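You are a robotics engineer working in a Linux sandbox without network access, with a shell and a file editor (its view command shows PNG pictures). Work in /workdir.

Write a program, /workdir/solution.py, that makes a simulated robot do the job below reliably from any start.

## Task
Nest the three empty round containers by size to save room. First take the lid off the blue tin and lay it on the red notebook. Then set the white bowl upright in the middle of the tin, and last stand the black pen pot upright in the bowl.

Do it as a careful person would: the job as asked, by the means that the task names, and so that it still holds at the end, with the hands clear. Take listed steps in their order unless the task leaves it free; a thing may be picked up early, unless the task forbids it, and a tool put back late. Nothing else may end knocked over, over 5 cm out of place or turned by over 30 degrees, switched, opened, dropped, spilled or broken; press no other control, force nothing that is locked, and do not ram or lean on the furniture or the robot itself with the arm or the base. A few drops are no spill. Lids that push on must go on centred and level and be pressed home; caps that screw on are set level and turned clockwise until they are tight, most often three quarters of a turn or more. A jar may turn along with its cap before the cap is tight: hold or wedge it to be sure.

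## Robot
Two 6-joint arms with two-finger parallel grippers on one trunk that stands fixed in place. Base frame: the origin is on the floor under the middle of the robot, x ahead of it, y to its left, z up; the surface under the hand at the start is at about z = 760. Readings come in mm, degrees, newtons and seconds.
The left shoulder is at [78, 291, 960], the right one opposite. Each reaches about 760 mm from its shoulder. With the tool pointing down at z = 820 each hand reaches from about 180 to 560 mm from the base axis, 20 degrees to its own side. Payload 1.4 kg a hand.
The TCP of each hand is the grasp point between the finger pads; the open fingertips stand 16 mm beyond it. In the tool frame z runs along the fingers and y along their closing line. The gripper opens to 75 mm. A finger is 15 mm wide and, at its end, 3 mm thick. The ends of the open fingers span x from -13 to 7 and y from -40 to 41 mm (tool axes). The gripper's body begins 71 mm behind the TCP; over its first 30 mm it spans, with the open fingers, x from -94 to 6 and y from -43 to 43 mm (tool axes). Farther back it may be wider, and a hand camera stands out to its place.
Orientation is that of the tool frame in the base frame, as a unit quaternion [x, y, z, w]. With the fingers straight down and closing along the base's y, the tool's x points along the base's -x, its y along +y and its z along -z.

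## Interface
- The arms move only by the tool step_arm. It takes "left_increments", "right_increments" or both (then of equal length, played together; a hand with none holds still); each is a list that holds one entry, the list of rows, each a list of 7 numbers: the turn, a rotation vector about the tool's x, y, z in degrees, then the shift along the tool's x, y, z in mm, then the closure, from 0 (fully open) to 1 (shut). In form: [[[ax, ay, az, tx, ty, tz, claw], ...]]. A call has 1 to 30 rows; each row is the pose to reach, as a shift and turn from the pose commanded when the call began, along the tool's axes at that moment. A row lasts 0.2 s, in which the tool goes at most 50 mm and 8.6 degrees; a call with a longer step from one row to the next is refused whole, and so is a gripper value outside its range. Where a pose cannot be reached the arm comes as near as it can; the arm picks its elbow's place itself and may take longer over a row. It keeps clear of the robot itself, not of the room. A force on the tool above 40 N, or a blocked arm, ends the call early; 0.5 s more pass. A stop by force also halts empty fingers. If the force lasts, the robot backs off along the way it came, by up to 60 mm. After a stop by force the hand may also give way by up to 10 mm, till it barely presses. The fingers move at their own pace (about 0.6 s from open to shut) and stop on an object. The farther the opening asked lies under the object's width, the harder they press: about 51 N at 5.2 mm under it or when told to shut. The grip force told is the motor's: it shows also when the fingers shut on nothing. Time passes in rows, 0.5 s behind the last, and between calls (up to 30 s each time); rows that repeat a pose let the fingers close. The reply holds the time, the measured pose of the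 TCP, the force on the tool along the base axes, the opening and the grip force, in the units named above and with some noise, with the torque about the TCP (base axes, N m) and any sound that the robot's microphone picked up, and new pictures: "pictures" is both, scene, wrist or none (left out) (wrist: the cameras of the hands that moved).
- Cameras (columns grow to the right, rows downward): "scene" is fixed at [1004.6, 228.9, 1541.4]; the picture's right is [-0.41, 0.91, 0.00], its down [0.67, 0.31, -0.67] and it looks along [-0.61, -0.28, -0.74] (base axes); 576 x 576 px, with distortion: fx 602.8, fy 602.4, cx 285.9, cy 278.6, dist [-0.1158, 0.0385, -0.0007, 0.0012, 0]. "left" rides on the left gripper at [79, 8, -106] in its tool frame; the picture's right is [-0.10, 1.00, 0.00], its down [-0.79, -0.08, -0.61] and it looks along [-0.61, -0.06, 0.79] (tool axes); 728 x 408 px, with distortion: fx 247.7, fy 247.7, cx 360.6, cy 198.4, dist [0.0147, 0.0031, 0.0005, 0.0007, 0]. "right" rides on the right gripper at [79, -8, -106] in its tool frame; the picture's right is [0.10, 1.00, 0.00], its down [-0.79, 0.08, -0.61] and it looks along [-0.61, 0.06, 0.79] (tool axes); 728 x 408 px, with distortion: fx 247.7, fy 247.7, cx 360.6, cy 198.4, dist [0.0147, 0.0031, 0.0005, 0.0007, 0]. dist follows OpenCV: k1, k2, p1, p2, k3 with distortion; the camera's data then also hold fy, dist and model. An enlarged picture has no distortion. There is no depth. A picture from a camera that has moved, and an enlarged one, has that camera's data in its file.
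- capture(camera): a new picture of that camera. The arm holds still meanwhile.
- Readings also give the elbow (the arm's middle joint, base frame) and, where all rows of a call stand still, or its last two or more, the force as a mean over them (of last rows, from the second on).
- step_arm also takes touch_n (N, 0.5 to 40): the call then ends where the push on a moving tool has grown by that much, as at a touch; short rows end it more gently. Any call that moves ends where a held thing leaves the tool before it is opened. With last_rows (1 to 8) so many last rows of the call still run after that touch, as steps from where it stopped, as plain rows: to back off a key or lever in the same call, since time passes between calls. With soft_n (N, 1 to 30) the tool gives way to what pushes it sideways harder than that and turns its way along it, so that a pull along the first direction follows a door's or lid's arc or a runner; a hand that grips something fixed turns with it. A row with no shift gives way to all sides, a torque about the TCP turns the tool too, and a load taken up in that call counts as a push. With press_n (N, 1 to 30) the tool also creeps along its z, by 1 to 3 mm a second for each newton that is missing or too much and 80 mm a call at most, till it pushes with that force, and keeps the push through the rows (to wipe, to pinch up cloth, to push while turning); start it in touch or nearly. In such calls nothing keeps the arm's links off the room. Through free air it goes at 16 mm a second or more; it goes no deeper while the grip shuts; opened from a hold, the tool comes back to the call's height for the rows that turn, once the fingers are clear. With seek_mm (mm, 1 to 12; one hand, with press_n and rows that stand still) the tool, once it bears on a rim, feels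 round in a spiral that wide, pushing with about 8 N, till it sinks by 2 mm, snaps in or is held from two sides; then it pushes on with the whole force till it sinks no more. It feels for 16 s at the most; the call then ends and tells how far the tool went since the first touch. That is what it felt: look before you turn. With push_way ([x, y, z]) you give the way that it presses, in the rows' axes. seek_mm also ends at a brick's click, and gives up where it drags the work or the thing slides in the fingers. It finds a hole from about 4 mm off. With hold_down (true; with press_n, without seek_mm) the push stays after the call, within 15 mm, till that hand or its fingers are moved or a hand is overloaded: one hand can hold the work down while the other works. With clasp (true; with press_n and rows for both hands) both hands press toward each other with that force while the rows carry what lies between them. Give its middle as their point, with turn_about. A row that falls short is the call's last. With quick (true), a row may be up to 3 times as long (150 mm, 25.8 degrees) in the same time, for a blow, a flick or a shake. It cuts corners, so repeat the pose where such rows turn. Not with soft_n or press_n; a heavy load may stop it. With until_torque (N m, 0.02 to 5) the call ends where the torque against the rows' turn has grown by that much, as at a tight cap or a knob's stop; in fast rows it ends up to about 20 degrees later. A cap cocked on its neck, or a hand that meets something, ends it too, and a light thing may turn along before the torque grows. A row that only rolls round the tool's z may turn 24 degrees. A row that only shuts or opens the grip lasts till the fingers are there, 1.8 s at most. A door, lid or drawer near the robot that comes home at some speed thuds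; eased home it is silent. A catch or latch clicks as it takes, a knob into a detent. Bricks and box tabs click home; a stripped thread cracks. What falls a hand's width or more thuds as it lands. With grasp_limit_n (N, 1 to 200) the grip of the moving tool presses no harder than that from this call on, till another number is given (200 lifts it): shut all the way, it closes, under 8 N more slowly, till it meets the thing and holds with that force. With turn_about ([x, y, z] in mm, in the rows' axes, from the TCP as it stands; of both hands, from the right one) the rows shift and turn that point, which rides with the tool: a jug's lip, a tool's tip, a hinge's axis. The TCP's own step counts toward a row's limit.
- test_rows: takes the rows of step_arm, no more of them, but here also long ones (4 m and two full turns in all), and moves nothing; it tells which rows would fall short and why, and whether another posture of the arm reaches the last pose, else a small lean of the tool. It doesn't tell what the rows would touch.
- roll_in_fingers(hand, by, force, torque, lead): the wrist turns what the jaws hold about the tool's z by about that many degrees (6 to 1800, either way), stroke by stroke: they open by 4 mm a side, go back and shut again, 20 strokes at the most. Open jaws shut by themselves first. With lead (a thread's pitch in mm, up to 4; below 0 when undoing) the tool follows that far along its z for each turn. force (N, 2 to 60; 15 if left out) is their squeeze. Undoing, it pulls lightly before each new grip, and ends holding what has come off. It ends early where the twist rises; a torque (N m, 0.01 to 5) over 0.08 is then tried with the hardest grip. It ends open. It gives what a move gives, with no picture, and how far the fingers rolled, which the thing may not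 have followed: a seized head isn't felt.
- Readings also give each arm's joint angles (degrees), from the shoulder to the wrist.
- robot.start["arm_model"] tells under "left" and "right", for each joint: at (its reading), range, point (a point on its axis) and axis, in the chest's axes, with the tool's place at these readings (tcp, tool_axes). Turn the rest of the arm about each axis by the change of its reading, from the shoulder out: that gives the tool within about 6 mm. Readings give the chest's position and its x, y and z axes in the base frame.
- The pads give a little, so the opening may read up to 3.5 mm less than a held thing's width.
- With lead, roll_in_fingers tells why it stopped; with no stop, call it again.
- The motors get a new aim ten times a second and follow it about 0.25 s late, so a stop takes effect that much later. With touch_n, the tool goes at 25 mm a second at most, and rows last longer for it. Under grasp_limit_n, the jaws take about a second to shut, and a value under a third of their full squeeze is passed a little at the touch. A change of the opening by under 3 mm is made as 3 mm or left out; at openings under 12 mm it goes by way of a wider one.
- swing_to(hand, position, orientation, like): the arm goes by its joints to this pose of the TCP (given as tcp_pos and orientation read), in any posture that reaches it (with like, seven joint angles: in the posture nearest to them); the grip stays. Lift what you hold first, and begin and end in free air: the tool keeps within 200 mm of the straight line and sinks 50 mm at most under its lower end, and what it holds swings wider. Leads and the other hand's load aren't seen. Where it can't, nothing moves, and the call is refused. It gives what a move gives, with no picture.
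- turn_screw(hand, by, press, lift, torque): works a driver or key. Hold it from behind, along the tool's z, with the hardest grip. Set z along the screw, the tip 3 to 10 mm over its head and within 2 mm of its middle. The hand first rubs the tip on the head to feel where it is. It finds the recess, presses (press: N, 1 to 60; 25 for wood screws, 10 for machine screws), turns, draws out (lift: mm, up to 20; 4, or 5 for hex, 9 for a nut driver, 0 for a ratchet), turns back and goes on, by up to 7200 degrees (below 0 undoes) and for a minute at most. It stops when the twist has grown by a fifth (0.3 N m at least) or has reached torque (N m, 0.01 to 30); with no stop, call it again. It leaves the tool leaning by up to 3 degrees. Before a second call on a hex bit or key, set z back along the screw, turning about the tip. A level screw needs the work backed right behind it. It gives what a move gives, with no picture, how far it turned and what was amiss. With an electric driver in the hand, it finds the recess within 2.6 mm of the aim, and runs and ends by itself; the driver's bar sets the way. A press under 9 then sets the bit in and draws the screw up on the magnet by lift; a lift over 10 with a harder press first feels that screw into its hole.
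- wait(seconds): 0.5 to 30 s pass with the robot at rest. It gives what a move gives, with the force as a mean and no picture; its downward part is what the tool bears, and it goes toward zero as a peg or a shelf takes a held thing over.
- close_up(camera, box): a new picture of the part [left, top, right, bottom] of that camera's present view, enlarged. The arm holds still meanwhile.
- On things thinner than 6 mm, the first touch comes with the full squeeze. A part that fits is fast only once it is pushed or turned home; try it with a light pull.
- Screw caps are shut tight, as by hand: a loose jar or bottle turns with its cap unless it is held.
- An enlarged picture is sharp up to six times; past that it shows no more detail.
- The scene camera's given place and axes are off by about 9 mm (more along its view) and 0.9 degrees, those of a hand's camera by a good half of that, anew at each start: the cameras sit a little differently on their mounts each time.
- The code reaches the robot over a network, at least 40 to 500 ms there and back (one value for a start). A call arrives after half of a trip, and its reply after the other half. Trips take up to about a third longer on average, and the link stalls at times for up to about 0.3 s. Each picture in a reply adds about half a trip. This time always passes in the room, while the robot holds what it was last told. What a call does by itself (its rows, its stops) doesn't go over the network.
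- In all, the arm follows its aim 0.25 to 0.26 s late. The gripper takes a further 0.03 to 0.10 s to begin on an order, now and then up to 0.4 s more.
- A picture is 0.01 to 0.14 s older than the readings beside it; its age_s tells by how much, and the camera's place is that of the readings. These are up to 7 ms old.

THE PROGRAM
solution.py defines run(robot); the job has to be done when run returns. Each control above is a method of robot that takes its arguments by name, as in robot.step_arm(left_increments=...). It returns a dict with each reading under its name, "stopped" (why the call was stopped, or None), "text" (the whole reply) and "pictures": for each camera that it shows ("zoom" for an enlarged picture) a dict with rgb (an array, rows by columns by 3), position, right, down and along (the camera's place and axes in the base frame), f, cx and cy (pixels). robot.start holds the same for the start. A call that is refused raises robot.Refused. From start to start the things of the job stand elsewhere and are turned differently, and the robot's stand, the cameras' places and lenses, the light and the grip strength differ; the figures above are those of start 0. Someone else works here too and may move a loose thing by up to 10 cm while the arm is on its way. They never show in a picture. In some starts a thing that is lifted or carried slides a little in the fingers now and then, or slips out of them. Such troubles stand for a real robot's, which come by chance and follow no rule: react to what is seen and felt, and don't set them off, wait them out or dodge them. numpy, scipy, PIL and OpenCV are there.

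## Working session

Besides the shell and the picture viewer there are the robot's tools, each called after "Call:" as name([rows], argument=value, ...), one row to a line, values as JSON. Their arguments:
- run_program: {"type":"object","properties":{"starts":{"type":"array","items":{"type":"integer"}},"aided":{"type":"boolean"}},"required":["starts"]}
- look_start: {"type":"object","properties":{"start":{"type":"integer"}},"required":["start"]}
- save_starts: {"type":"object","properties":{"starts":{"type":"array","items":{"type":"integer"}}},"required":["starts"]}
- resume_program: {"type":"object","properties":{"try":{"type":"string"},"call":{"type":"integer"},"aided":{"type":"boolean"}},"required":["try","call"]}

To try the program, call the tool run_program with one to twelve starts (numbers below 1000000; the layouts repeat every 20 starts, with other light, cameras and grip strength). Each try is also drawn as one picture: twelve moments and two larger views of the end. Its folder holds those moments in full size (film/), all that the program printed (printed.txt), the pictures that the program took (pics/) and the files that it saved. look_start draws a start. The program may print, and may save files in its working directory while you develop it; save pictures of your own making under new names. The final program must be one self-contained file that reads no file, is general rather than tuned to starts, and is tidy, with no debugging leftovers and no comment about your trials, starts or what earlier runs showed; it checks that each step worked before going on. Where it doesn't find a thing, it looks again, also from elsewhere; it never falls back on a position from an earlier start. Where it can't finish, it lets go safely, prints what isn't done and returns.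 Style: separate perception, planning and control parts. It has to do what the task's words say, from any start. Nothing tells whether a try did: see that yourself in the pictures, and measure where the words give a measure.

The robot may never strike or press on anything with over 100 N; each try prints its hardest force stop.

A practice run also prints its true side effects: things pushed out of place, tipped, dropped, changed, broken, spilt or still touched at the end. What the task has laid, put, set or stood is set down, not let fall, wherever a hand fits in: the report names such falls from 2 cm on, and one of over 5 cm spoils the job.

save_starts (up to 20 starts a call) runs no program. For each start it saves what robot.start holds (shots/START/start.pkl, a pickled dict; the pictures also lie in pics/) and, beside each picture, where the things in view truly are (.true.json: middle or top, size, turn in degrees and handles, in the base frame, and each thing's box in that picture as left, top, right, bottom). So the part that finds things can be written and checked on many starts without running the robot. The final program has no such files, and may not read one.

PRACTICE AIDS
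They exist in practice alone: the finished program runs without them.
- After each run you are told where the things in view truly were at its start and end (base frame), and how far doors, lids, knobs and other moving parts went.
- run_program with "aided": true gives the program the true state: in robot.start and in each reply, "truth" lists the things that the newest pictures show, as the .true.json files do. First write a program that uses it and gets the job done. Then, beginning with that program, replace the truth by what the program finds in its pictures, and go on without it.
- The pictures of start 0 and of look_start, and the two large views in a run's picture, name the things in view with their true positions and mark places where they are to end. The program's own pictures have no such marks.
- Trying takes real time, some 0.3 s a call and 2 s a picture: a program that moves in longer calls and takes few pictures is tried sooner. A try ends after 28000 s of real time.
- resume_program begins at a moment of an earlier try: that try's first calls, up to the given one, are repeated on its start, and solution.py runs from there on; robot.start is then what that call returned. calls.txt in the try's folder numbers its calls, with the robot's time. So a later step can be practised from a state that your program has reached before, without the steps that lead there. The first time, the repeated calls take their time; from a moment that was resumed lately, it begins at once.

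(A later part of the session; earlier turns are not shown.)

```bash
cd /workdir; cat src/b_z_eyes.py src/c_kin.py src/d_plan.py
```

```text
class Eyes:
    """Takes the pictures and keeps track of where the things are."""

    STANDING, LOOSE, UNSURE = (8.0, 3.0, 1.0), (9.0, 9.0, 4.0), (14.0, 14.0, 3.5)
    PALM = np.array([(x, y, z) for x in (7.0, -94.0) for y in (-50.0, 50.0) for z in (-65.0, -100.0)])

    def __init__(self, robot, arms):
        self.robot, self.arms = robot, arms
        self.poses, self.missing, self.failures, self.mounts = {}, [], [], {}
        self.correction, self.levelled = np.eye(4), False
        for arm in arms.values():
            self._calibrate(arm, robot.start["pictures"][arm.hand])

    def _calibrate(self, arm, picture):
        """Learn from the fingertips how the hand's camera sits on its mount."""
        sighting = fit_fingers(View(picture), arm.reading, arm.width)
        if sighting.support > 0.8:
            self.mounts[arm.hand] = inverse(arm.reading) @ sighting.pose

    def wrist(self, arm):
        picture = self.robot.capture(camera=arm.hand)["pictures"][arm.hand]
        if arm.hand not in self.mounts and arm.width > 35.0:
            self._calibrate(arm, picture)
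        view = View(picture, arm.pose @ inverse(arm.reading @ self.mounts.get(arm.hand, np.eye(4))))
        for part in (*both_fingers(np.vstack([FINGER_EDGE, FINGER_BASE]), arm.width), self.PALM):
            view.hide_hull(transform(arm.pose, part), 7)
        view.things = self.poses
        return view

    def _scene_camera(self):
        return View(self.robot.start["pictures"]["scene"], self.correction)

    def scene(self, around=None, border=30.0):
        """The scene camera's view, enlarged around the points if there are any."""
        if around is None:
            picture = self.robot.capture(camera="scene")["pictures"]["scene"]
        else:
            picture = self.robot.close_up(camera="scene", box=self._scene_camera().box(around, border))["pictures"]["zoom"]
        view = View(picture, self.correction)
        for arm in self.arms.values():
            view.hide_balls(*arm_balls(arm.kinematics, arm.pose))
        view.things = self.poses
        return view

    def looks(self, thing):
        """The shape to look for: while the lid is on the tin, the two show one outline."""
        seated = LID not in self.poses or length(place(self.poses[LID]) - place(self.poses[TIN]) - LID_SEAT * Z) < 5.0
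        return SEATED_LID if seated and thing in (LID, TIN) else thing

    def _known(self, shape):
        return self.poses.get(LID if shape is SEATED_LID else shape)

    def _note(self, shape, pose):
        """Keep the pose at which the shape was found, if it was."""
        if pose is None:
            return
        if shape is SEATED_LID:
            self.poses[TIN] = pose @ pose_of(-LID_SEAT * Z)
        self.poses[LID if shape is SEATED_LID else shape] = pose
        self.missing = [other for other in self.missing if other is not shape]

    def _level(self, shapes):
        """Correct the scene camera's pose by the things that it shows standing on the table."""
        standing = {shape: self._known(shape) for shape in shapes if lean(self._known(shape)) < 5.0}
        self.correction, self.levelled = levelling(self._scene_camera(), standing), True
        for shape in shapes:
            sighting = Sighting(self.correction @ self._known(shape))
            self._note(shape, stood_on(standing_height(shape), self._scene_camera(), shape, sighting, 1.0).pose)

    def _see(self, shape, guess, spread, view=None, leeway=1.0):
        """The shape near the guess, in the view or else in an enlarged one of the scene."""
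        view = view or self.scene(shape.surface(guess))
        sighting = locate(view, shape, guess, spread)
        if not sighting or lean(sighting.pose) > shape.most_lean + 12.0 or not has_its_colour(view, shape, sighting.pose):
            return Sighting(guess)
        if not self.levelled:
            return sighting
        on_seat = is_over_its_seat(shape, sighting.pose, self.poses)
        floor = place(self.poses[SEATS[shape]])[2] + SEAT_HEIGHTS[shape] if on_seat else standing_height(shape)
        return stood_on(floor, view, shape, sighting, leeway)

    def _leaning(self, shape, view=None):
        """The likeliest poses of the shape if it leans on something near where it was last."""
        middle = place(self.poses[shape]) * (1.0, 1.0, 0.0)
        view = view or self.scene(np.array([middle + (TABLE_Z + 45.0) * Z]), 190.0)
        attitudes = [moved(pose, 15.0 * Z) for pose in postures(shape, np.arange(0.0, shape.most_lean + 1.0, 15.0))]
        sightings = [fit(view, shape, guess, guess, (20.0, 20.0, 10.0), 20.0)
                     for guess in search_table(view, shape, attitudes, middle, (60.0, 60.0, 0.0), 20)]
        sightings = [sighting for sighting in sightings if lean(sighting.pose) < shape.most_lean + 12.0]
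        return [sighting.pose for sighting in sorted(sightings, key=lambda sighting: sighting.merit)[-3:]]

    def _found(self):
        return {thing: pose for thing, pose in self.poses.items() if self.looks(thing) not in self.missing}

    def _likeliest(self, shape, sightings):
        """The best sighting's pose, if there is a sound one; where a hand failed to take the shape counts less."""
        def credit(sighting):
            return sighting.merit[1] * 0.6 ** sum(are_alike(sighting.pose, pose, 20.0, 15.0) for pose in self.failures)

        sound = [one for one in sightings if one and not (one.stands and cuts_through(shape, one.pose, self._found()))]
        return max(sound, key=credit).pose if sound else None

    def whereabouts(self, shape):
        """Where to look for the shape: first where it was, then all along the table."""
        last = [] if self._known(shape) is None else [place(self._known(shape))]
        return last + [TABLE_MIDDLE + aside * Y for aside in (0.0, -330.0, 330.0)]

    def confirm(self, shape, spread=LOOSE, view=None):
        """Whether the scene camera shows the shape standing where it was."""
        if shape is NOTEBOOK or self._known(shape) is None:
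            return False
        sighting = self._see(shape, self._known(shape), spread, view)
        if sighting.stands:
            self._note(shape, sighting.pose)
        return sighting.stands

    def search(self, shape, view):
        """Look for the shape all over the scene camera's view, and more closely at each guess."""
        if shape is NOTEBOOK:
            self._note(shape, locate_notebook(view, self.poses.get(NOTEBOOK)))
            return
        guesses = search_table(view, shape, postures(shape, [0.0]))
        if shape in self.poses and shape.most_lean == 90.0:
            guesses += search_table(view, shape, postures(shape, [90.0]), count=4)
        if shape in self.poses and shape.most_lean > 0.0:
            guesses += [self.poses[shape]] + self._leaning(shape)
        self._note(shape, self._likeliest(shape, [self._see(shape, guess, self.UNSURE) for guess in guesses]))

    def search_by_hand(self, shape, arm):
        """Look for the shape near a hand's camera, leaving out the look-alikes that are accounted for."""
        view = self.wrist(arm)
        if shape is NOTEBOOK:
            self.search(shape, view)
            return
        for other, pose in self._found().items():
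            if shape in LOOK_ALIKES and other in LOOK_ALIKES:
                view.hide_hull(other.surface(pose), 25)
        guesses = search_table(view, shape, postures(shape, [0.0]))
        if shape in self.poses and shape.most_lean > 0.0:
            guesses += self._leaning(shape, view)
        sightings = [self._see(shape, guess, self.UNSURE, view, 3.0)
                     for guess in guesses if length(place(guess) - view.origin) < 480.0]
        self._note(shape, self._likeliest(shape, [sighting for sighting in sightings if sighting.support > 0.72]))

    def survey(self, things):
        """Look for the things, first where they were; what the scene camera doesn't show counts as missing."""
        shapes = list(dict.fromkeys(self.looks(thing) for thing in things))
        self.missing = [shape for shape in shapes if not self.confirm(shape)]
        view = self.scene()
        for shape in self.missing:
            self.search(shape, view)
        if not self.levelled:
            self._level([shape for shape in shapes if shape not in (NOTEBOOK, *self.missing)])
            self.search(NOTEBOOK, self.scene())

# ======================================================================================
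# Planning
# ======================================================================================

class Kinematics:
    """One arm: base yaw, three pitch joints, wrist yaw and wrist roll.

    error is what the readings miss, as far as it is known: six joint angles and a shift.
    doubt is its covariance. The compliance of the joints is in degrees to the newton metre.
    """

    SHOULDER, UPPER_ARM, FOREARM, WRIST = 20.0, 264.0, (245.0, 0.0, 60.0), 74.0
    TOOL, SPAN = (166.35, 0.0, -44.0), 514.0
    LOW = np.array([-140.0, -86.0, 22.0, -87.0, -87.0, -117.0])
    HIGH = np.array([140.0, 116.0, 173.0, 87.0, 87.0, 117.0])
    COMPLIANCE = np.array([0.5, 0.5, 0.6, 5.7, 5.2, 4.8])
    DOUBT = np.diag([0.6, 0.9, 0.9, 2.0, 2.0, 1.5, 7.0, 7.0, 3.0]) ** 2

    def __init__(self, hand, start):
        self.hand = hand
        axis_x, axis_y, _ = start["arm_model"][hand]["point"][0]
        self.base = np.asarray(start["chest position"], float) + (axis_x, axis_y, 0.0)
        self.error, self.doubt = np.zeros(9), self.DOUBT

    def forget(self):
        self.error, self.doubt = np.zeros(9), self.DOUBT

    def frames(self, joints):
        """The frames of the elbow, the forearm's end, the wrist's centre and the tool."""
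        q = np.moveaxis(np.asarray(joints, float) + self.error[:6], -1, 0)
        shoulder = pose_of(self.base + self.error[6:]) @ turn(Z, q[0]) @ pose_of(self.SHOULDER * X) @ turn(Y, q[1])
        elbow = shoulder @ pose_of(self.UPPER_ARM * Z) @ turn(Y, q[2] - 90.0)
        forearm = elbow @ pose_of(self.FOREARM) @ turn(Y, q[3])
        wrist = forearm @ pose_of(self.WRIST * X) @ turn(Z, q[4])
        return elbow, forearm, wrist, wrist @ turn(X, q[5]) @ pose_of(self.TOOL) @ turn(Y, 90.0)

    def pose(self, joints):
        return self.frames(joints)[-1]

    def _wrist(self, pose):
        """The yaw, the wrist's pitch, yaw and roll, and how far out and up the forearm has to end."""
        centre = place(pose) - self.TOOL[0] * pose[..., :3, 2] + self.TOOL[2] * pose[..., :3, 0]
        x, y, z = np.moveaxis(centre - self.base - self.error[6:], -1, 0)
        yaw = np.arctan2(y, x)
        local = turn(Z, -np.degrees(yaw)) @ pose
        along, across = local[..., :3, 2], local[..., :3, 1]
        swing = np.arcsin(np.clip(along[..., 1], -1.0, 1.0))
        pitch = np.arctan2(-along[..., 2], along[..., 0])
        level = np.stack([-np.sin(swing) * np.cos(pitch), np.cos(swing), np.sin(swing) * np.sin(pitch)], -1)
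        roll = np.arctan2(np.sum(np.cross(level, across) * along, -1), np.sum(level * across, -1))
        return (yaw, pitch, swing, roll,
                np.hypot(x, y) - self.SHOULDER - self.WRIST * np.cos(pitch), z + self.WRIST * np.sin(pitch))

    def joints(self, pose):
        """The elbow-up solution; a pose out of reach gives a straight elbow."""
        yaw, pitch, swing, roll, out, up = self._wrist(pose)
        upper, lower = self.UPPER_ARM, length(self.FOREARM)
        bend = np.arccos(np.clip((out ** 2 + up ** 2 - upper ** 2 - lower ** 2) / (2 * upper * lower), -1, 1))
        shoulder = np.arctan2(out, up) - np.arctan2(lower * np.sin(bend), upper + lower * np.cos(bend))
        elbow = bend + np.arctan2(self.FOREARM[2], self.FOREARM[0])
        angles = np.stack([yaw, shoulder, elbow, pitch - shoulder - elbow + np.pi / 2, swing, roll], -1)
        return np.degrees(angles) - self.error[:6]

    def slack(self, pose):
        """How many degrees the tightest joint stays off its limit; 1.5 mm of reach count as one."""
        joints = self.joints(pose)
        stretch = (self.SPAN - np.hypot(*self._wrist(pose)[4:])) / 1.5
        return np.minimum(np.minimum(joints - self.LOW, self.HIGH - joints).min(-1), stretch)

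    def drawn_in(self, pose):
        """The pose, drawn level toward the shoulder as far as it takes to reach it."""
        yaw, _, _, _, out, up = self._wrist(pose)
        beyond = np.maximum(out - np.sqrt(np.maximum((self.SPAN - 1.0) ** 2 - up ** 2, 0.0)), 0.0)
        return moved(pose, -beyond[..., None] * turn(Z, np.degrees(yaw))[..., :3, 0])

    def sag(self, joints, newtons, point):
        """How far a weight at that point of the tool frame bends each joint."""
        heights = transform(self.pose(joints + np.eye(7, 6)), point[None])[:, 0, 2]
        return -self.COMPLIANCE * newtons * np.degrees(heights[:6] - heights[6]) / 1000.0

    def rest(self):
        """A high, folded pose to the arm's own side."""
        return self.pose([np.sign(self.base[1]) * 35.0, 3.0, 92.0, 78.0, 0.0, 0.0])

    def outlooks(self, point):
        """High poses from which the hand's camera sees that part of the table, from either side."""
        x, y, _ = point - self.base
        yaw = np.degrees(np.arctan2(y, x))
        shoulder, wrist = (np.interp(np.hypot(x, y), (340.0, 590.0, 830.0), angles)
                           for angles in ((0.0, 42.0, 42.0), (80.0, 66.0, 48.0)))
        return self.pose([(yaw + aside, shoulder, 94.0 - shoulder, wrist, 0.0, 0.0) for aside in (-15.0, 15.0)])

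    def learn(self, joints, thing, relative, pose, noise, afresh):
        """Kalman update by a thing that has the known pose and is posed so relative to the tool."""
        def miss(error):
            self.error = error
            here = self.pose(joints) @ relative
            return np.r_[thing.middle(here) - thing.middle(pose), np.degrees(here[:3, 2] - pose[:3, 2])]

        error, doubt = self.error, self.DOUBT if afresh else self.doubt + 0.01 * self.DOUBT
        missing = miss(error)
        slopes = np.stack([10 * (miss(error + 0.1 * step) - missing) for step in np.eye(9)], -1)
        gain = doubt @ slopes.T @ inverse(slopes @ doubt @ slopes.T + noise)
        self.error, self.doubt = error - gain @ missing, doubt - gain @ slopes @ doubt



FINGER_OUTLINE = np.array([(7.0, -70.0), (7.0, 16.0), (-6.0, 16.0), (-50.0, -36.0)])
FINGER_BALLS = np.array([(x, side * y, z, radius) for side in (-1, 1) for x, y, z, radius in (
    (0, 18, 9, 9), (-8, 20, -14, 16), (-14, 26, -45, 22), (-45, 26, -52, 20), (-76, 28, -67, 19))], float)
BODY_BALLS = np.array([(-17, -22, -82, 26), (-17, 22, -82, 26), (-71, -22, -82, 26), (-71, 22, -82, 26),
                       (-44, 0, -115, 38), (-44, 0, -160, 40),
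                       (10, 0, -122, 12), (35, 0, -121, 12), (60, 0, -120, 14), (86, 0, -115, 24)], float)
TOOL_BALLS = np.vstack([FINGER_BALLS, BODY_BALLS])
FINGERS_DOWN = turn(Y, 180.0)


def carried_balls(thing, hold):
    """Small balls, in the tool frame, over the surface of a held thing."""
    points = thing.surface(hold)
    return np.c_[points, np.full(len(points), 3.0)]


def arm_balls(kinematics, tool):
    """Balls, in the base frame, that cover an arm from its elbow to its fingertips."""
    elbow, forearm, wrist, _ = kinematics.frames(kinematics.joints(tool))
    links = [place(elbow) + share * (place(forearm) - place(elbow)) for share in np.linspace(0, 1, 7)]
    links += [place(wrist), place(wrist) + 55.0 * wrist[..., :3, 2]]
    centres = np.concatenate([transform(tool, TOOL_BALLS[:, :3]), np.stack(links, -2)], -2)
    return centres, np.r_[TOOL_BALLS[:, 3], np.full(len(links), 45.0)]


class Obstacles:
    """The table, the robot's own stand and the things, each as a footprint with a top."""

    PLATE_FRONT, PLATE_SIDE, PLATE_TOP = 186.0, 432.0, 877.0
    COLUMNS = [(60.0, y, 55.0, 1400.0) for y in (-300.0, 0.0, 300.0)]

    def __init__(self, poses):
        discs = list(self.COLUMNS)
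        for thing, pose in poses.items():
            points = thing.surface(pose)
            middle = (points[:, :2].min(0) + points[:, :2].max(0)) / 2
            discs.append((*middle, length(points[:, :2] - middle).max(), points[:, 2].max()))
        self.discs = np.array(discs)
        self.tops = np.r_[self.discs[:, 3], self.PLATE_TOP, TABLE_Z]

    def gaps(self, points):
        """The level distances from the points to each footprint; the table's comes last."""
        discs = np.maximum(length(points[..., None, :2] - self.discs[:, :2]) - self.discs[:, 2], 0.0)
        plate = np.hypot(np.maximum(points[..., 0] - self.PLATE_FRONT, 0.0),
                         np.maximum(np.abs(points[..., 1]) - self.PLATE_SIDE, 0.0))[..., None]
        return np.concatenate([discs, plate, np.zeros_like(plate)], -1)

    def clearance(self, tools, balls):
        points = transform(tools, balls[:, :3])
        above = np.maximum(points[..., 2:] - self.tops, 0.0)
        return (np.hypot(self.gaps(points), above) - balls[:, 3:]).min((-1, -2))

    def lift(self, tools, balls, margin):
        """How far each tool pose has to rise for the balls to pass with that margin."""
        points = transform(tools, balls[:, :3])
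        margins = np.r_[np.full(len(self.discs), margin), margin / 3, margin]
        room = (balls[:, 3:] + margins) ** 2 - self.gaps(points) ** 2
        rise = self.tops + np.sqrt(np.maximum(room, 0.0)) - points[..., 2:]
        return np.where(room > 0, rise, 0.0).max((-1, -2)).clip(0.0)


@dataclass(frozen=True)
class Pinch:
    """Where a thing is taken: its wall or knob goes between the finger pads."""
    radius: float
    height: float
    flare: float
    depth: float
    flat_depth: float
    opening: float
    release: float
    tilts: tuple

    def tool(self, side, tilt):
        """The tool's pose in the thing's frame; tilt leans it about the closing line."""
        leaning = turn(Y, -tilt) @ FINGERS_DOWN
        steps = np.linspace(0, 1, 100)[:, None, None]
        edge = (FINGER_OUTLINE[:-1] + steps * np.diff(FINGER_OUTLINE, axis=0)).reshape(-1, 2)
        ahead, _, up = transform(leaning, np.insert(edge, 1, 0.0, axis=1)).T
        depth = self.depth + (self.flat_depth - self.depth) * (tilt / 70.0) ** 2
        level = up.min() + depth
        span = ahead[up <= level]
        return (pose_of((0.0, side * self.radius, self.height)) @ turn(X, -side * self.flare)
                @ pose_of((-(span.min() + span.max()) / 2, 0.0, -level)) @ leaning)


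PINCHES = {
    LID: Pinch(0.0, 30.5, 0.0, 10.0, 10.0, opening=50.0, release=42.0,
               tilts=(0, 8, 15, 22, 30, 40, 50, 60)),
    BOWL: Pinch(73.0, 67.0, 16.0, 18.0, 17.0, opening=45.0, release=22.0,
                tilts=(-20, -10, 0, 10, 20, 30, 37, 44, 51, 58, 65)),
    POT: Pinch(39.5, 96.5, 0.0, 20.0, 14.0, opening=40.0, release=26.0,
               tilts=(-30, -15, 0, 10, 20, 30, 35, 40, 45, 50, 55, 60, 64, 68, 72, 76)),
}


def goal_of(thing, poses):
    """Where the thing belongs, given where its seat is."""
    seat = poses[SEATS[thing]]
    if thing is LID:
        return pose_of(np.maximum(place(seat), (Obstacles.PLATE_FRONT + 102.0, -np.inf, NOTEBOOK_TOP)))
    return pose_of(place(seat) + SEAT_HEIGHTS[thing] * Z)


def is_in_place(thing, poses):
    pose, goal = poses[thing], goal_of(thing, poses)
    return (level_distance(pose, goal) < (30.0 if thing is LID else 10.0)
            and abs(place(pose)[2] - place(goal)[2]) < 7.0 and lean(pose) < 6.0)


def apart_from(poses, pose):
    """The things other than those that stand at that pose, or under it."""
    return {thing: other for thing, other in poses.items() if level_distance(other, pose) > 45.0}


def spare_spots(thing, near, poses, ground):
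    """Free places for the thing, first those near that pose and among points known to be on the table."""
    points = np.vstack([grid(TABLE_REACH, 25.0) + TABLE_MIDDLE, ground]) * (1.0, 1.0, 0.0) + TABLE_Z * Z
    points = points[Obstacles(without(poses, thing)).gaps(points)[:, :-1].min(1) > max(thing.wall)[0] + 15.0]
    hull = cv2.convexHull(np.float32(ground)[:, :2].copy())
    outside = np.array([max(-cv2.pointPolygonTest(hull, (float(x), float(y)), True), 0.0) for x, y, _ in points])
    return pose_of(points[np.argsort(length(points - place(near)) + 12.0 * outside)[:25]])


def standing_off(tool, up, back, axis=Z):
    """The tool drawn off a thing with that axis: up between the finger pads, and back."""
    closing = tool[..., :3, 1]
    return moved(tool, up * unit(axis - (closing @ axis)[..., None] * closing) - back * tool[..., :3, 2])


@dataclass(frozen=True)
class Grasp:
    hand: str
    tool: np.ndarray
    cost: float

    def is_like(self, other):
        step = inverse(self.tool) @ other.tool
        return self.hand == other.hand and length(place(step)) < 15.0 and length(turn_vector(step)) < 10.0


class Planner:
    """Chooses hands, grasps and ways from the poses of the things."""

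    HEADINGS = turn(Z, np.arange(0.0, 360.0, 7.5))
    NOD = pose_of((79.0, 0.0, -106.0)) @ turn(Y, 8.0) @ pose_of((-79.0, 0.0, 106.0))
    MARGIN = 32.0

    def __init__(self, start):
        self.arms = {hand: Kinematics(hand, start) for hand in HANDS}
        self.eye = np.asarray(start["pictures"]["scene"]["position"], float)

    @classmethod
    def stations(cls, tool, axis):
        """Where the hand stops to look on its way to a thing with that axis: from afar, and from close by."""
        return standing_off(tool, 40.0, 85.0, axis) @ cls.NOD, standing_off(tool, 36.0, 4.0, axis)

    def _strain(self, hand, tools, stations, thing, pose, poses, leeway=0.0):
        """The cost of working from these tool poses, by way of the stations; infinite where it can't be done."""
        arm = self.arms[hand]
        slack = arm.slack(np.stack([tools, *stations])).min(0)
        clear = np.minimum(Obstacles(apart_from(poses, pose)).clearance(tools, FINGER_BALLS),
                           Obstacles(poses).clearance(tools, BODY_BALLS))
        touches = Obstacles(without(poses, thing)).clearance(tools, FINGER_BALLS) < -leeway
        joints = arm.joints(tools)
        cost = (6.0 * np.exp(-np.maximum(slack, 0.0) / 6.0) + 6.0 * np.exp(-np.maximum(clear, 0.0) / 10.0)
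                + (joints[..., 4] / 70.0) ** 2 + 0.3 * (joints[..., 5] / 100.0) ** 2)
        return np.where((slack > 0.5) & (clear > 3.0 - leeway) & ~touches, cost, np.inf)

    def _hidden(self, hand, tools, points):
        """The share of the points that the arm would hide from the scene camera."""
        centres, radii = arm_balls(self.arms[hand], tools)
        offsets = centres - self.eye
        along = offsets @ unit(points - self.eye).T
        return (np.sum(offsets ** 2, -1)[..., None] - along ** 2 < radii[:, None] ** 2).any(-2).mean(-1)

    def _setting_down(self, hand, thing, tool, goal, poses, leeway=0.0):
        """The tool's poses with the thing at the goal, one for each heading, and their costs."""
        tools, others = goal @ self.HEADINGS @ tool, without(poses, thing)
        entry = Obstacles(others).lift(goal, carried_balls(thing, np.eye(4)), self.MARGIN)
        cost = self._strain(hand, tools, [moved(tools, max(entry, 45.0) * Z)], thing, goal, others, leeway)
        rim = transform(goal, revolve([max(thing.wall)], 16)[:, 0])
        return tools, cost + 5.0 * self._hidden(hand, tools, rim) ** 2

    def grasps(self, thing, poses, goal):
        """Grasps that also serve for setting the thing down at the goal, the best first."""
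        pinch, found = PINCHES[thing], []
        for hand, arm in self.arms.items():
            for side in (-1, 1) if pinch.radius else (1,):
                for tilt in pinch.tilts:
                    tool = pinch.tool(side, tilt)
                    picks = poses[thing] @ self.HEADINGS @ tool
                    stations = *self.stations(picks, poses[thing][:3, 2]), moved(picks, 30.0 * Z)
                    picking = self._strain(hand, picks, stations, thing, poses[thing], poses)
                    if not np.isfinite(picking).any():
                        continue
                    spots, setting = self._setting_down(hand, thing, tool, goal, poses)
                    travel = arm.joints(picks)[:, None, 3:] - arm.joints(spots)[None, :, 3:]
                    cost = picking + (setting + (length(travel) / 100.0) ** 2).min(1)
                    best = int(np.argmin(cost))
                    if np.isfinite(cost[best]):
                        found.append(Grasp(hand, picks[best], cost[best] + (tilt / 30.0) ** 2))
        return sorted(found, key=lambda grasp: grasp.cost)

    def carry(self, hand, thing, hold, tool, goal, poses):
        """The way that takes a held thing from that tool pose to over the goal, or None."""
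        arm = self.arms[hand]
        spots, cost = self._setting_down(hand, thing, inverse(hold), goal, poses, leeway=9.0)
        cost = cost + (length((arm.joints(spots) - arm.joints(tool))[:, 3:]) / 100.0) ** 2
        for index in np.argsort(cost)[:min(6, np.isfinite(cost).sum())]:
            way = self.route(hand, tool, spots[index], without(poses, thing), carried_balls(thing, hold))
            if way is not None:
                return way
        return None

    def route(self, hand, first, last, poses, load=None):
        """Tool poses from first to last, as high as it takes to pass over what is in the way."""
        arm, obstacles = self.arms[hand], Obstacles(poses)
        balls = TOOL_BALLS if load is None else np.vstack([TOOL_BALLS, load])
        shares = np.linspace(0.0, 1.0, 41)
        straight = blend(first, last, shares)
        across = unit(np.cross(Z, place(last) - place(first)))
        arch = np.sin(np.pi * shares)[:, None] * across
        ways = [(moved(straight, bow * arch), abs(bow) / 5.0) for bow in (0, -50, 50, -100, 100)]
        start, end = arm.joints(first), arm.joints(last)
        ways.append((arm.pose(start + shares[:, None] * (end - start)), -10.0 if load is None else 60.0))
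        least = min(arm.slack(first), arm.slack(last), 0.5) - 1.5
        best, best_cost = None, np.inf
        for way, cost in ways:
            run = np.r_[0.0, np.cumsum(np.maximum(length(np.diff(place(way), axis=0)), 2.0))]
            ramp, low = 0.7 * np.maximum(np.abs(run[:, None] - run) - 25.0, 0.0), way
            for _ in range(3):
                way = arm.drawn_in(moved(way, (obstacles.lift(way, balls, self.MARGIN) - ramp).max(1).clip(0.0)[:, None] * Z))
            detour = length(place(way) - place(low))
            cost += detour.mean() + 5.0 * level_distance(way, low).max()
            sound = (arm.slack(way).min() >= least and np.abs(np.diff(arm.joints(way), axis=0)).max() < 25.0
                     and detour.max() < 250.0 and obstacles.lift(way, balls, self.MARGIN / 2).max() < 3.0)
            if sound and cost < best_cost:
                best, best_cost = way, cost
        return best
```

```bash
cd /workdir; cat src/e_ctrl.py src/f_job.py; cat dev/build.sh
```

```text
# ======================================================================================
# Control
# ======================================================================================

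def eased(rows):
    """Shares of a way, one for each row, that start and end gently."""
    return (1 - np.cos(np.pi * np.arange(1, rows + 1) / rows)) / 2


class Arm:
    """Moves one arm along poses, making up for the sag and the friction of its soft joints."""

    FRICTION = np.array([0.16, 0.52, 0.4, 0.3, 0.28, 0.26])
    DOWNWARD = np.array([0.0, 1.0, 1.0, -1.0, 0.0, 0.0])
    FULL_OPENING = 75.0
    ROWS = 28

    def __init__(self, robot, kinematics):
        self.robot, self.kinematics, self.hand = robot, kinematics, kinematics.hand
        self.nominal = Kinematics(self.hand, robot.start)
        self._read(robot.start)
        self.aim, self.opening = self.reading, self.width
        self.way = np.zeros(6)
        self.bear()

    @property
    def pose(self):
        """Where the tool truly is, as far as that is known."""
        return self.kinematics.pose(self.joints)

    @property
    def holds_something(self):
        return self.opening == 0.0 and 1.0 < self.width < 26.0

    def bear(self, newtons=0.0, point=np.zeros(3)):
        """From now on, reckon with that weight at that point of the tool frame."""
        self.burden, self.trim = (newtons, point), np.zeros(6)

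    def _read(self, reply):
        self.reply = reply
        self.reading = pose_of(reply[f"{self.hand}_tcp_pos"],
                               Rotation.from_quat(reply[f"{self.hand}_orientation"]).as_matrix())
        self.joints = self.nominal.joints(self.reading)
        self.width = float(reply[f"{self.hand}_gripper_width"])

    def _aim_for(self, joints):
        """The pose to command for the joints to come to those angles."""
        return self.nominal.pose(joints + self.trim + self.way * self.FRICTION - self.nominal.sag(joints, *self.burden))

    def _paced(self, aims):
        """The same aims, with more between them where a step would be too long for one row."""
        paced, before = [], self.aim
        for aim in aims:
            step = inverse(before) @ aim
            count = int(max(length(place(step)) / 46.0, length(turn_vector(step)) / 8.0)) + 1
            paced += list(blend(before, aim, np.arange(1, count + 1) / count))
            before = aim
        return paced

    def _send(self, aims):
        aims = self._paced(aims)
        closure = float(np.clip(1.0 - self.opening / self.FULL_OPENING, 0.0, 1.0))
        for part in np.array_split(aims, (len(aims) - 1) // self.ROWS + 1):
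            steps = inverse(self.aim) @ part
            rows = np.c_[turn_vector(steps), place(steps), np.full(len(steps), closure)].tolist()
            try:
                self._read(self.robot.step_arm(**{f"{self.hand}_increments": [rows]}))
            except self.robot.Refused as refusal:
                raise Setback(f"a move of the {self.hand} arm was refused: {refusal}") from refusal
            self.aim = part[-1]
            due = self.nominal.pose(self.nominal.joints(self.aim) + self.nominal.sag(self.joints, *self.burden))
            fell_short = "out of reach" in self.reply["text"] or length(place(self.reading) - place(due)) > 40.0
            if self.reply["stopped"] or fell_short:
                reason = self.reply["stopped"] or "it fell short"
                self.take_up_again()
                raise Setback(f"the {self.hand} arm stopped: {reason}")

    def take_up_again(self):
        """After a stop or a slip the commanded pose is unknown: command the pose that was read."""
        self.bear(*self.burden if self.holds_something else ())
        self.way = np.zeros(6)
        self.aim = self._aim_for(self.joints)
        try:
            self._read(self.robot.swing_to(
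                hand=self.hand, position=place(self.aim).tolist(),
                orientation=Rotation.from_matrix(self.aim[:3, :3]).as_quat().tolist(),
                like=list(self.reply[f"{self.hand}_joint angles"])))
        except self.robot.Refused:
            self.aim = self.reading

    def _play(self, poses):
        joints = np.vstack([self.joints, self.kinematics.joints(self.kinematics.drawn_in(poses))])
        aims = []
        for before, after in zip(joints[:-1], joints[1:]):
            self.way = np.clip(self.way + (after - before) / 0.12, -1.0, 1.0)
            aims.append(self._aim_for(after))
        self._send(aims + aims[-1:])

    def _run_up(self, joints):
        """Come to those angles anew from a little above, since the joints stick and slip in small moves."""
        self.way = np.where(self.DOWNWARD, self.DOWNWARD, np.clip((joints - self.joints) / 0.12, -1.0, 1.0))
        above, aim = self._aim_for(joints - self.DOWNWARD * (0.8 + 2 * self.FRICTION)), self._aim_for(joints)
        self._send([*blend(self.aim, above, eased(4)), above, *blend(above, aim, eased(8))])
        self.trim = np.clip(self.trim + 0.6 * (joints - self.joints), -1.2, 1.2)

    def follow(self, poses, speed=30.0):
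        """Go through the poses, easing in and out; speed is the longest step of a row."""
        poses = np.concatenate([self.pose[None], np.reshape(poses, (-1, 4, 4))])
        steps = inverse(poses[:-1]) @ poses[1:]
        bends = np.abs(np.diff(self.kinematics.joints(poses), axis=0)).max(1)
        effort = np.max([length(place(steps)), 5.5 * length(turn_vector(steps)), 6.0 * bends], 0) / speed
        run = np.r_[0.0, np.cumsum(effort + 1e-6)]
        calls = int(run[-1] * np.pi / 2 / (self.ROWS - 4)) + 1
        shares = eased(int(run[-1] * np.pi / 2 / calls) + 2)
        for call in range(calls):
            at = np.interp((call + shares) / calls * run[-1], run, np.arange(len(run)))
            index = np.minimum(at.astype(int), len(steps) - 1)
            self._play(np.array([blend(poses[i], poses[i + 1], share) for i, share in zip(index, at - index)]))

    def distance_to(self, pose):
        """How far the tool is from the pose; a degree counts as 2 mm."""
        miss = inverse(pose) @ self.pose
        return max(length(place(miss)), 2.0 * length(turn_vector(miss)))

    def settle(self, pose, speed, within):
        """Go to the pose and correct what the readings say is still missing."""
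        pose = self.kinematics.drawn_in(pose)
        if self.distance_to(pose) > 7.0:
            self.follow(pose, speed)
        for _ in range(5):
            if self.distance_to(pose) > within:
                self._run_up(self.kinematics.joints(pose))

    def set_fingers(self, opening):
        self.opening = opening
        self._send([self.aim] * 4)

    def unload(self):
        """Let the load sink onto what is under it, so that nothing springs when the fingers open."""
        self.bear()
        self.way = np.zeros(6)
        for _ in range(4):
            before = self.reading
            self._send(blend(self.aim, before, [0.3, 0.7, 1.0, 1.0]))
            if length(place(self.reading) - place(before)) < 1.5:
                break

    def learn(self, thing, relative, known, noise, afresh=False):
        """Take in that a thing, seen so relative to the tool, has the known pose."""
        self.kinematics.learn(self.joints, thing, relative, known, noise, afresh)


@dataclass
class Load:
    """A thing in a hand; hold is its pose in the tool frame and origin the pose it was taken from."""
    thing: Thing
    arm: Arm
    hold: np.ndarray
    origin: np.ndarray
    setbacks: int = 0

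    @property
    def pose(self):
        return self.arm.pose @ self.hold

    def upright_at(self, position):
        """The tool's pose that has the thing upright at that position."""
        return pose_of(position, aligned(self.pose, Z)[:3, :3]) @ inverse(self.hold)


class Job:
    """Puts each thing in its place in turn, looking before and after every move that matters."""

    ROUNDS = 20
    THINGS = (LID, TIN, BOWL, POT, NOTEBOOK)

    def __init__(self, robot):
        self.planner = Planner(robot.start)
        self.arms = {hand: Arm(robot, self.planner.arms[hand]) for hand in HANDS}
        self.eyes = Eyes(robot, self.arms)
        self.poses, self.ground = self.eyes.poses, []
        self.load, self.tried = None, []

    def run(self):
        for _ in range(self.ROUNDS):
            try:
                if self.advance():
                    print("Done: the lid lies on the notebook, the bowl stands in the tin and the pen pot in the bowl.")
                    return
            except Setback as setback:
                print(f"Setback: {setback}.")
        self.give_up()

    def undone(self):
        return [thing for thing, seat in SEATS.items() if self.eyes.looks(thing) in self.eyes.missing
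                or thing not in self.poses or seat not in self.poses or not is_in_place(thing, self.poses)]

    def advance(self):
        """Do the next step, or go on with the one that was cut short; tells whether all is done."""
        if self.load is not None:
            self.load.setbacks += 1
            self.watch_load()
            self.eyes.survey([thing for thing in self.THINGS if thing is not self.load.thing])
            if self.load.setbacks > 1 or SEATS[self.load.thing] in self.eyes.missing:
                self.put_aside()
        if self.load is None:
            self.look_around()
            if not self.undone():
                return True
            thing = self.undone()[0]
            if self.eyes.looks(thing) in self.eyes.missing or len(self.poses) < len(self.THINGS):
                raise Setback(f"the {self.eyes.missing[0].name} is not to be seen")
            if thing is BOWL and is_over_its_seat(POT, self.poses[POT], self.poses):
                self.pick_up(POT, spare_spots(POT, self.poses[POT], self.poses, self.ground)[0])
                self.put_aside()
                return False
            self.pick_up(thing, goal_of(thing, self.poses))
        self.set_down(goal_of(self.load.thing, self.poses), SEATS[self.load.thing])
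        return False

    def give_up(self):
        for action in (self.put_aside, self.lower_and_let_go, self.look_around):
            try:
                action()
            except Setback as setback:
                print(f"Setback: {setback}.")
        for thing in self.undone():
            print(f"Not done: the {thing.name} is not in its place at the {SEATS[thing].name}.")

    def travel(self, arm, tool):
        way = self.planner.route(arm.hand, arm.pose, tool, self.poses)
        if way is None:
            raise Setback(f"the {arm.hand} arm finds no way")
        arm.follow(way, 32.0)

    def clear_hands(self):
        for arm in self.arms.values():
            if length(place(arm.kinematics.rest()) - place(arm.pose)) > 40.0:
                arm.opening = arm.opening or 35.0
                self.travel(arm, arm.kinematics.rest())

    def look_around(self):
        """With the hands clear, find every thing; the hands' cameras help where the scene camera fails."""
        self.clear_hands()
        self.eyes.survey(self.THINGS)
        if self.eyes.missing:
            self.eyes.survey(self.THINGS)
        for shape in self.eyes.missing:
            for point in self.eyes.whereabouts(shape):
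                self.look_for(shape, point)
        self.ground += [place(pose) for pose in self.poses.values()]

    def look_for(self, shape, point):
        """As long as the shape is missing, have the nearer hand's camera search that part of the table."""
        arm = min(self.arms.values(), key=lambda arm: length(arm.kinematics.base - point))
        for outlook in arm.kinematics.outlooks(point):
            if shape in self.eyes.missing and self.planner.route(arm.hand, arm.pose, outlook, self.poses) is not None:
                self.travel(arm, outlook)
                self.eyes.search_by_hand(shape, arm)
        self.clear_hands()

    def sight(self, arm, thing, spread, within):
        """Find the thing in the hand's camera, and learn from that where the hand truly is."""
        shape, known, view = self.eyes.looks(thing), self.poses[thing], self.eyes.wrist(arm)
        sighting = locate(view, shape, known, spread)
        if not sighting or length(shape.middle(sighting.pose) - shape.middle(known)) > within:
            raise Setback(f"the {thing.name} is not where it was")
        arm.learn(shape, inverse(arm.pose) @ sighting.pose, known, view.noise(place(known)), afresh=True)

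    def pick_up(self, thing, goal):
        """Take the thing with a grasp that also serves for setting it down at the goal."""
        pose = self.poses[thing]
        grasps = self.planner.grasps(thing, self.poses, goal)
        if not grasps:
            raise Setback(f"no hand can take the {thing.name} to its place")
        grasp = min(grasps, key=lambda grasp: grasp.cost + 1.5 * sum(map(grasp.is_like, self.tried)))
        self.tried.append(grasp)
        arm, tool = self.arms[grasp.hand], grasp.tool
        look, near = self.planner.stations(tool, pose[:3, 2])
        arm.opening = PINCHES[thing].opening
        self.travel(arm, look)
        stand_by = arm.joints
        try:
            self.sight(arm, thing, Eyes.UNSURE, 45.0)
            arm.settle(near, 20.0, 4.0)
            stand_by = arm.joints
            self.sight(arm, thing, (4.0, 4.0, 1.5), 14.0)
            arm.settle(tool, 8.0, 3.0)
            self.sight(arm, thing, (3.0, 3.0, 1.2), 9.0)
            arm.settle(tool, 5.0, 2.0)
            if arm.distance_to(tool) > 5.0:
                raise Setback(f"the {arm.hand} hand does not get to the {thing.name}")
            arm.set_fingers(0.0)
            if not arm.holds_something:
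                raise Setback(f"the fingers missed the {thing.name}")
        except Setback:
            self.eyes.failures.append(pose)
            arm.set_fingers(PINCHES[thing].opening)
            arm.follow(arm.kinematics.pose(stand_by), 10.0)
            arm.kinematics.forget()
            raise
        self.load = Load(thing, arm, inverse(arm.pose) @ pose, pose)
        arm.bear(thing.newtons, place(self.load.hold @ pose_of(0.45 * thing.rim * Z)))
        arm.settle(moved(arm.pose, 25.0 * Z), 8.0, 8.0)
        self.watch_load()

    def watch_load(self, seat=None):
        """Measure how the thing sits in the hand and where it is; tells whether it was seen against its seat."""
        load, arm, thing = self.load, self.load.arm, self.load.thing
        self.poses[thing] = load.pose
        if not arm.holds_something:
            self.load = None
            arm.take_up_again()
            raise Setback(f"the {thing.name} is no longer in the hand")
        tool, wrist = arm.pose, self.eyes.wrist(arm)
        close = locate_held(wrist, thing, tool, load.hold)
        if close:
            load.hold = inverse(tool) @ close.pose
        around = [thing.surface(load.pose)] + ([seat.surface(self.poses[seat])] if seat in (TIN, BOWL) else [])
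        scene = self.eyes.scene(np.vstack(around))
        far = locate(scene, thing, load.pose, (7.0, 7.0, 3.0)) or locate(scene, thing, load.pose, Eyes.UNSURE)
        if far:
            surprise = length(np.cross(place(far.pose) - place(load.pose), scene.axes[2])) > 12.0
            arm.learn(thing, load.hold, far.pose, scene.noise(place(far.pose)), afresh=surprise)
        self.poses[thing] = load.pose
        if seat is NOTEBOOK:
            self.eyes.search(NOTEBOOK, self.eyes.scene())
        if seat in (None, NOTEBOOK):
            return bool(close or far)
        from_afar = self.eyes.confirm(seat, Eyes.STANDING, scene) and bool(far)
        known, wrist.things = self.poses[seat], {**self.poses, thing: tool @ load.hold}
        below = locate(wrist, seat, tool @ inverse(arm.pose) @ known, (3.0, 3.0, 1.0) if from_afar else Eyes.LOOSE)
        if below:
            arm.learn(seat, inverse(tool) @ below.pose, known, 6.0 * wrist.noise(place(known)), afresh=not from_afar)
            self.poses[thing] = load.pose
        return from_afar or bool(below)

    def set_down(self, goal, seat=None):
        """Carry the load to the goal, which follows its seat, and lower it in stages."""
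        load, arm, thing = self.load, self.load.arm, self.load.thing
        way = self.planner.carry(arm.hand, thing, load.hold, arm.pose, goal, self.poses)
        if way is None:
            raise Setback(f"the {thing.name} can't be carried to its place")
        arm.follow(way, 16.0)
        seen = seat is None
        for height in (25.0, 8.0, -1.5):
            seen |= self.watch_load(seat)
            before, goal = goal, goal if seat is None else goal_of(thing, self.poses)
            if not seen or level_distance(goal, before) > 20.0:
                raise Setback(f"the {seat.name} is not where it was")
            over = load.upright_at((*place(goal)[:2], place(load.pose)[2]))
            arm.settle(over, 8.0, 4.0 if height > 0 else 2.5)
            if height > 0:
                arm.settle(load.upright_at(place(goal) + height * Z), 10.0, 2.5)
            else:
                arm.follow(load.upright_at(place(goal) + height * Z), 3.0)
        self.watch_load()
        if level_distance(load.pose, goal) > (10.0 if seat in (TIN, BOWL) else 25.0) or place(load.pose)[2] > place(goal)[2] + 9.0:
            raise Setback(f"the {thing.name} did not come to its place")
        self.let_go()

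    def let_go(self):
        load, arm = self.load, self.load.arm
        arm.unload()
        self.poses[load.thing], self.load = load.pose, None
        arm.set_fingers(PINCHES[load.thing].release)
        arm.follow(standing_off(arm.pose, 40.0, 0.0), 10.0)

    def put_aside(self):
        """Set the load down on a free part of the table that the hand can reach."""
        load = self.load
        if load is not None:
            for spot in spare_spots(load.thing, load.origin, self.poses, self.ground):
                if self.planner.carry(load.arm.hand, load.thing, load.hold, load.arm.pose, spot, self.poses) is not None:
                    return self.set_down(spot)
            raise Setback(f"there is no place for the {load.thing.name}")

    def lower_and_let_go(self):
        """Put the load down on whatever is under it."""
        load = self.load
        if load is not None:
            floor = moved(load.arm.pose, -300.0 * Z)
            rise = Obstacles(without(self.poses, load.thing)).lift(floor, carried_balls(load.thing, load.hold), -2.0)
            load.arm.follow(moved(floor, rise * Z), 4.0)
            self.let_go()


def run(robot):
    Job(robot).run()
#!/bin/bash
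cd /workdir; cat src/[a-f]*.py > solution.py
if [ "$1" != final ]; then cat dev/harness.py >> solution.py; fi
python3 -m py_compile solution.py && wc -l solution.py; rm -rf __pycache__
```

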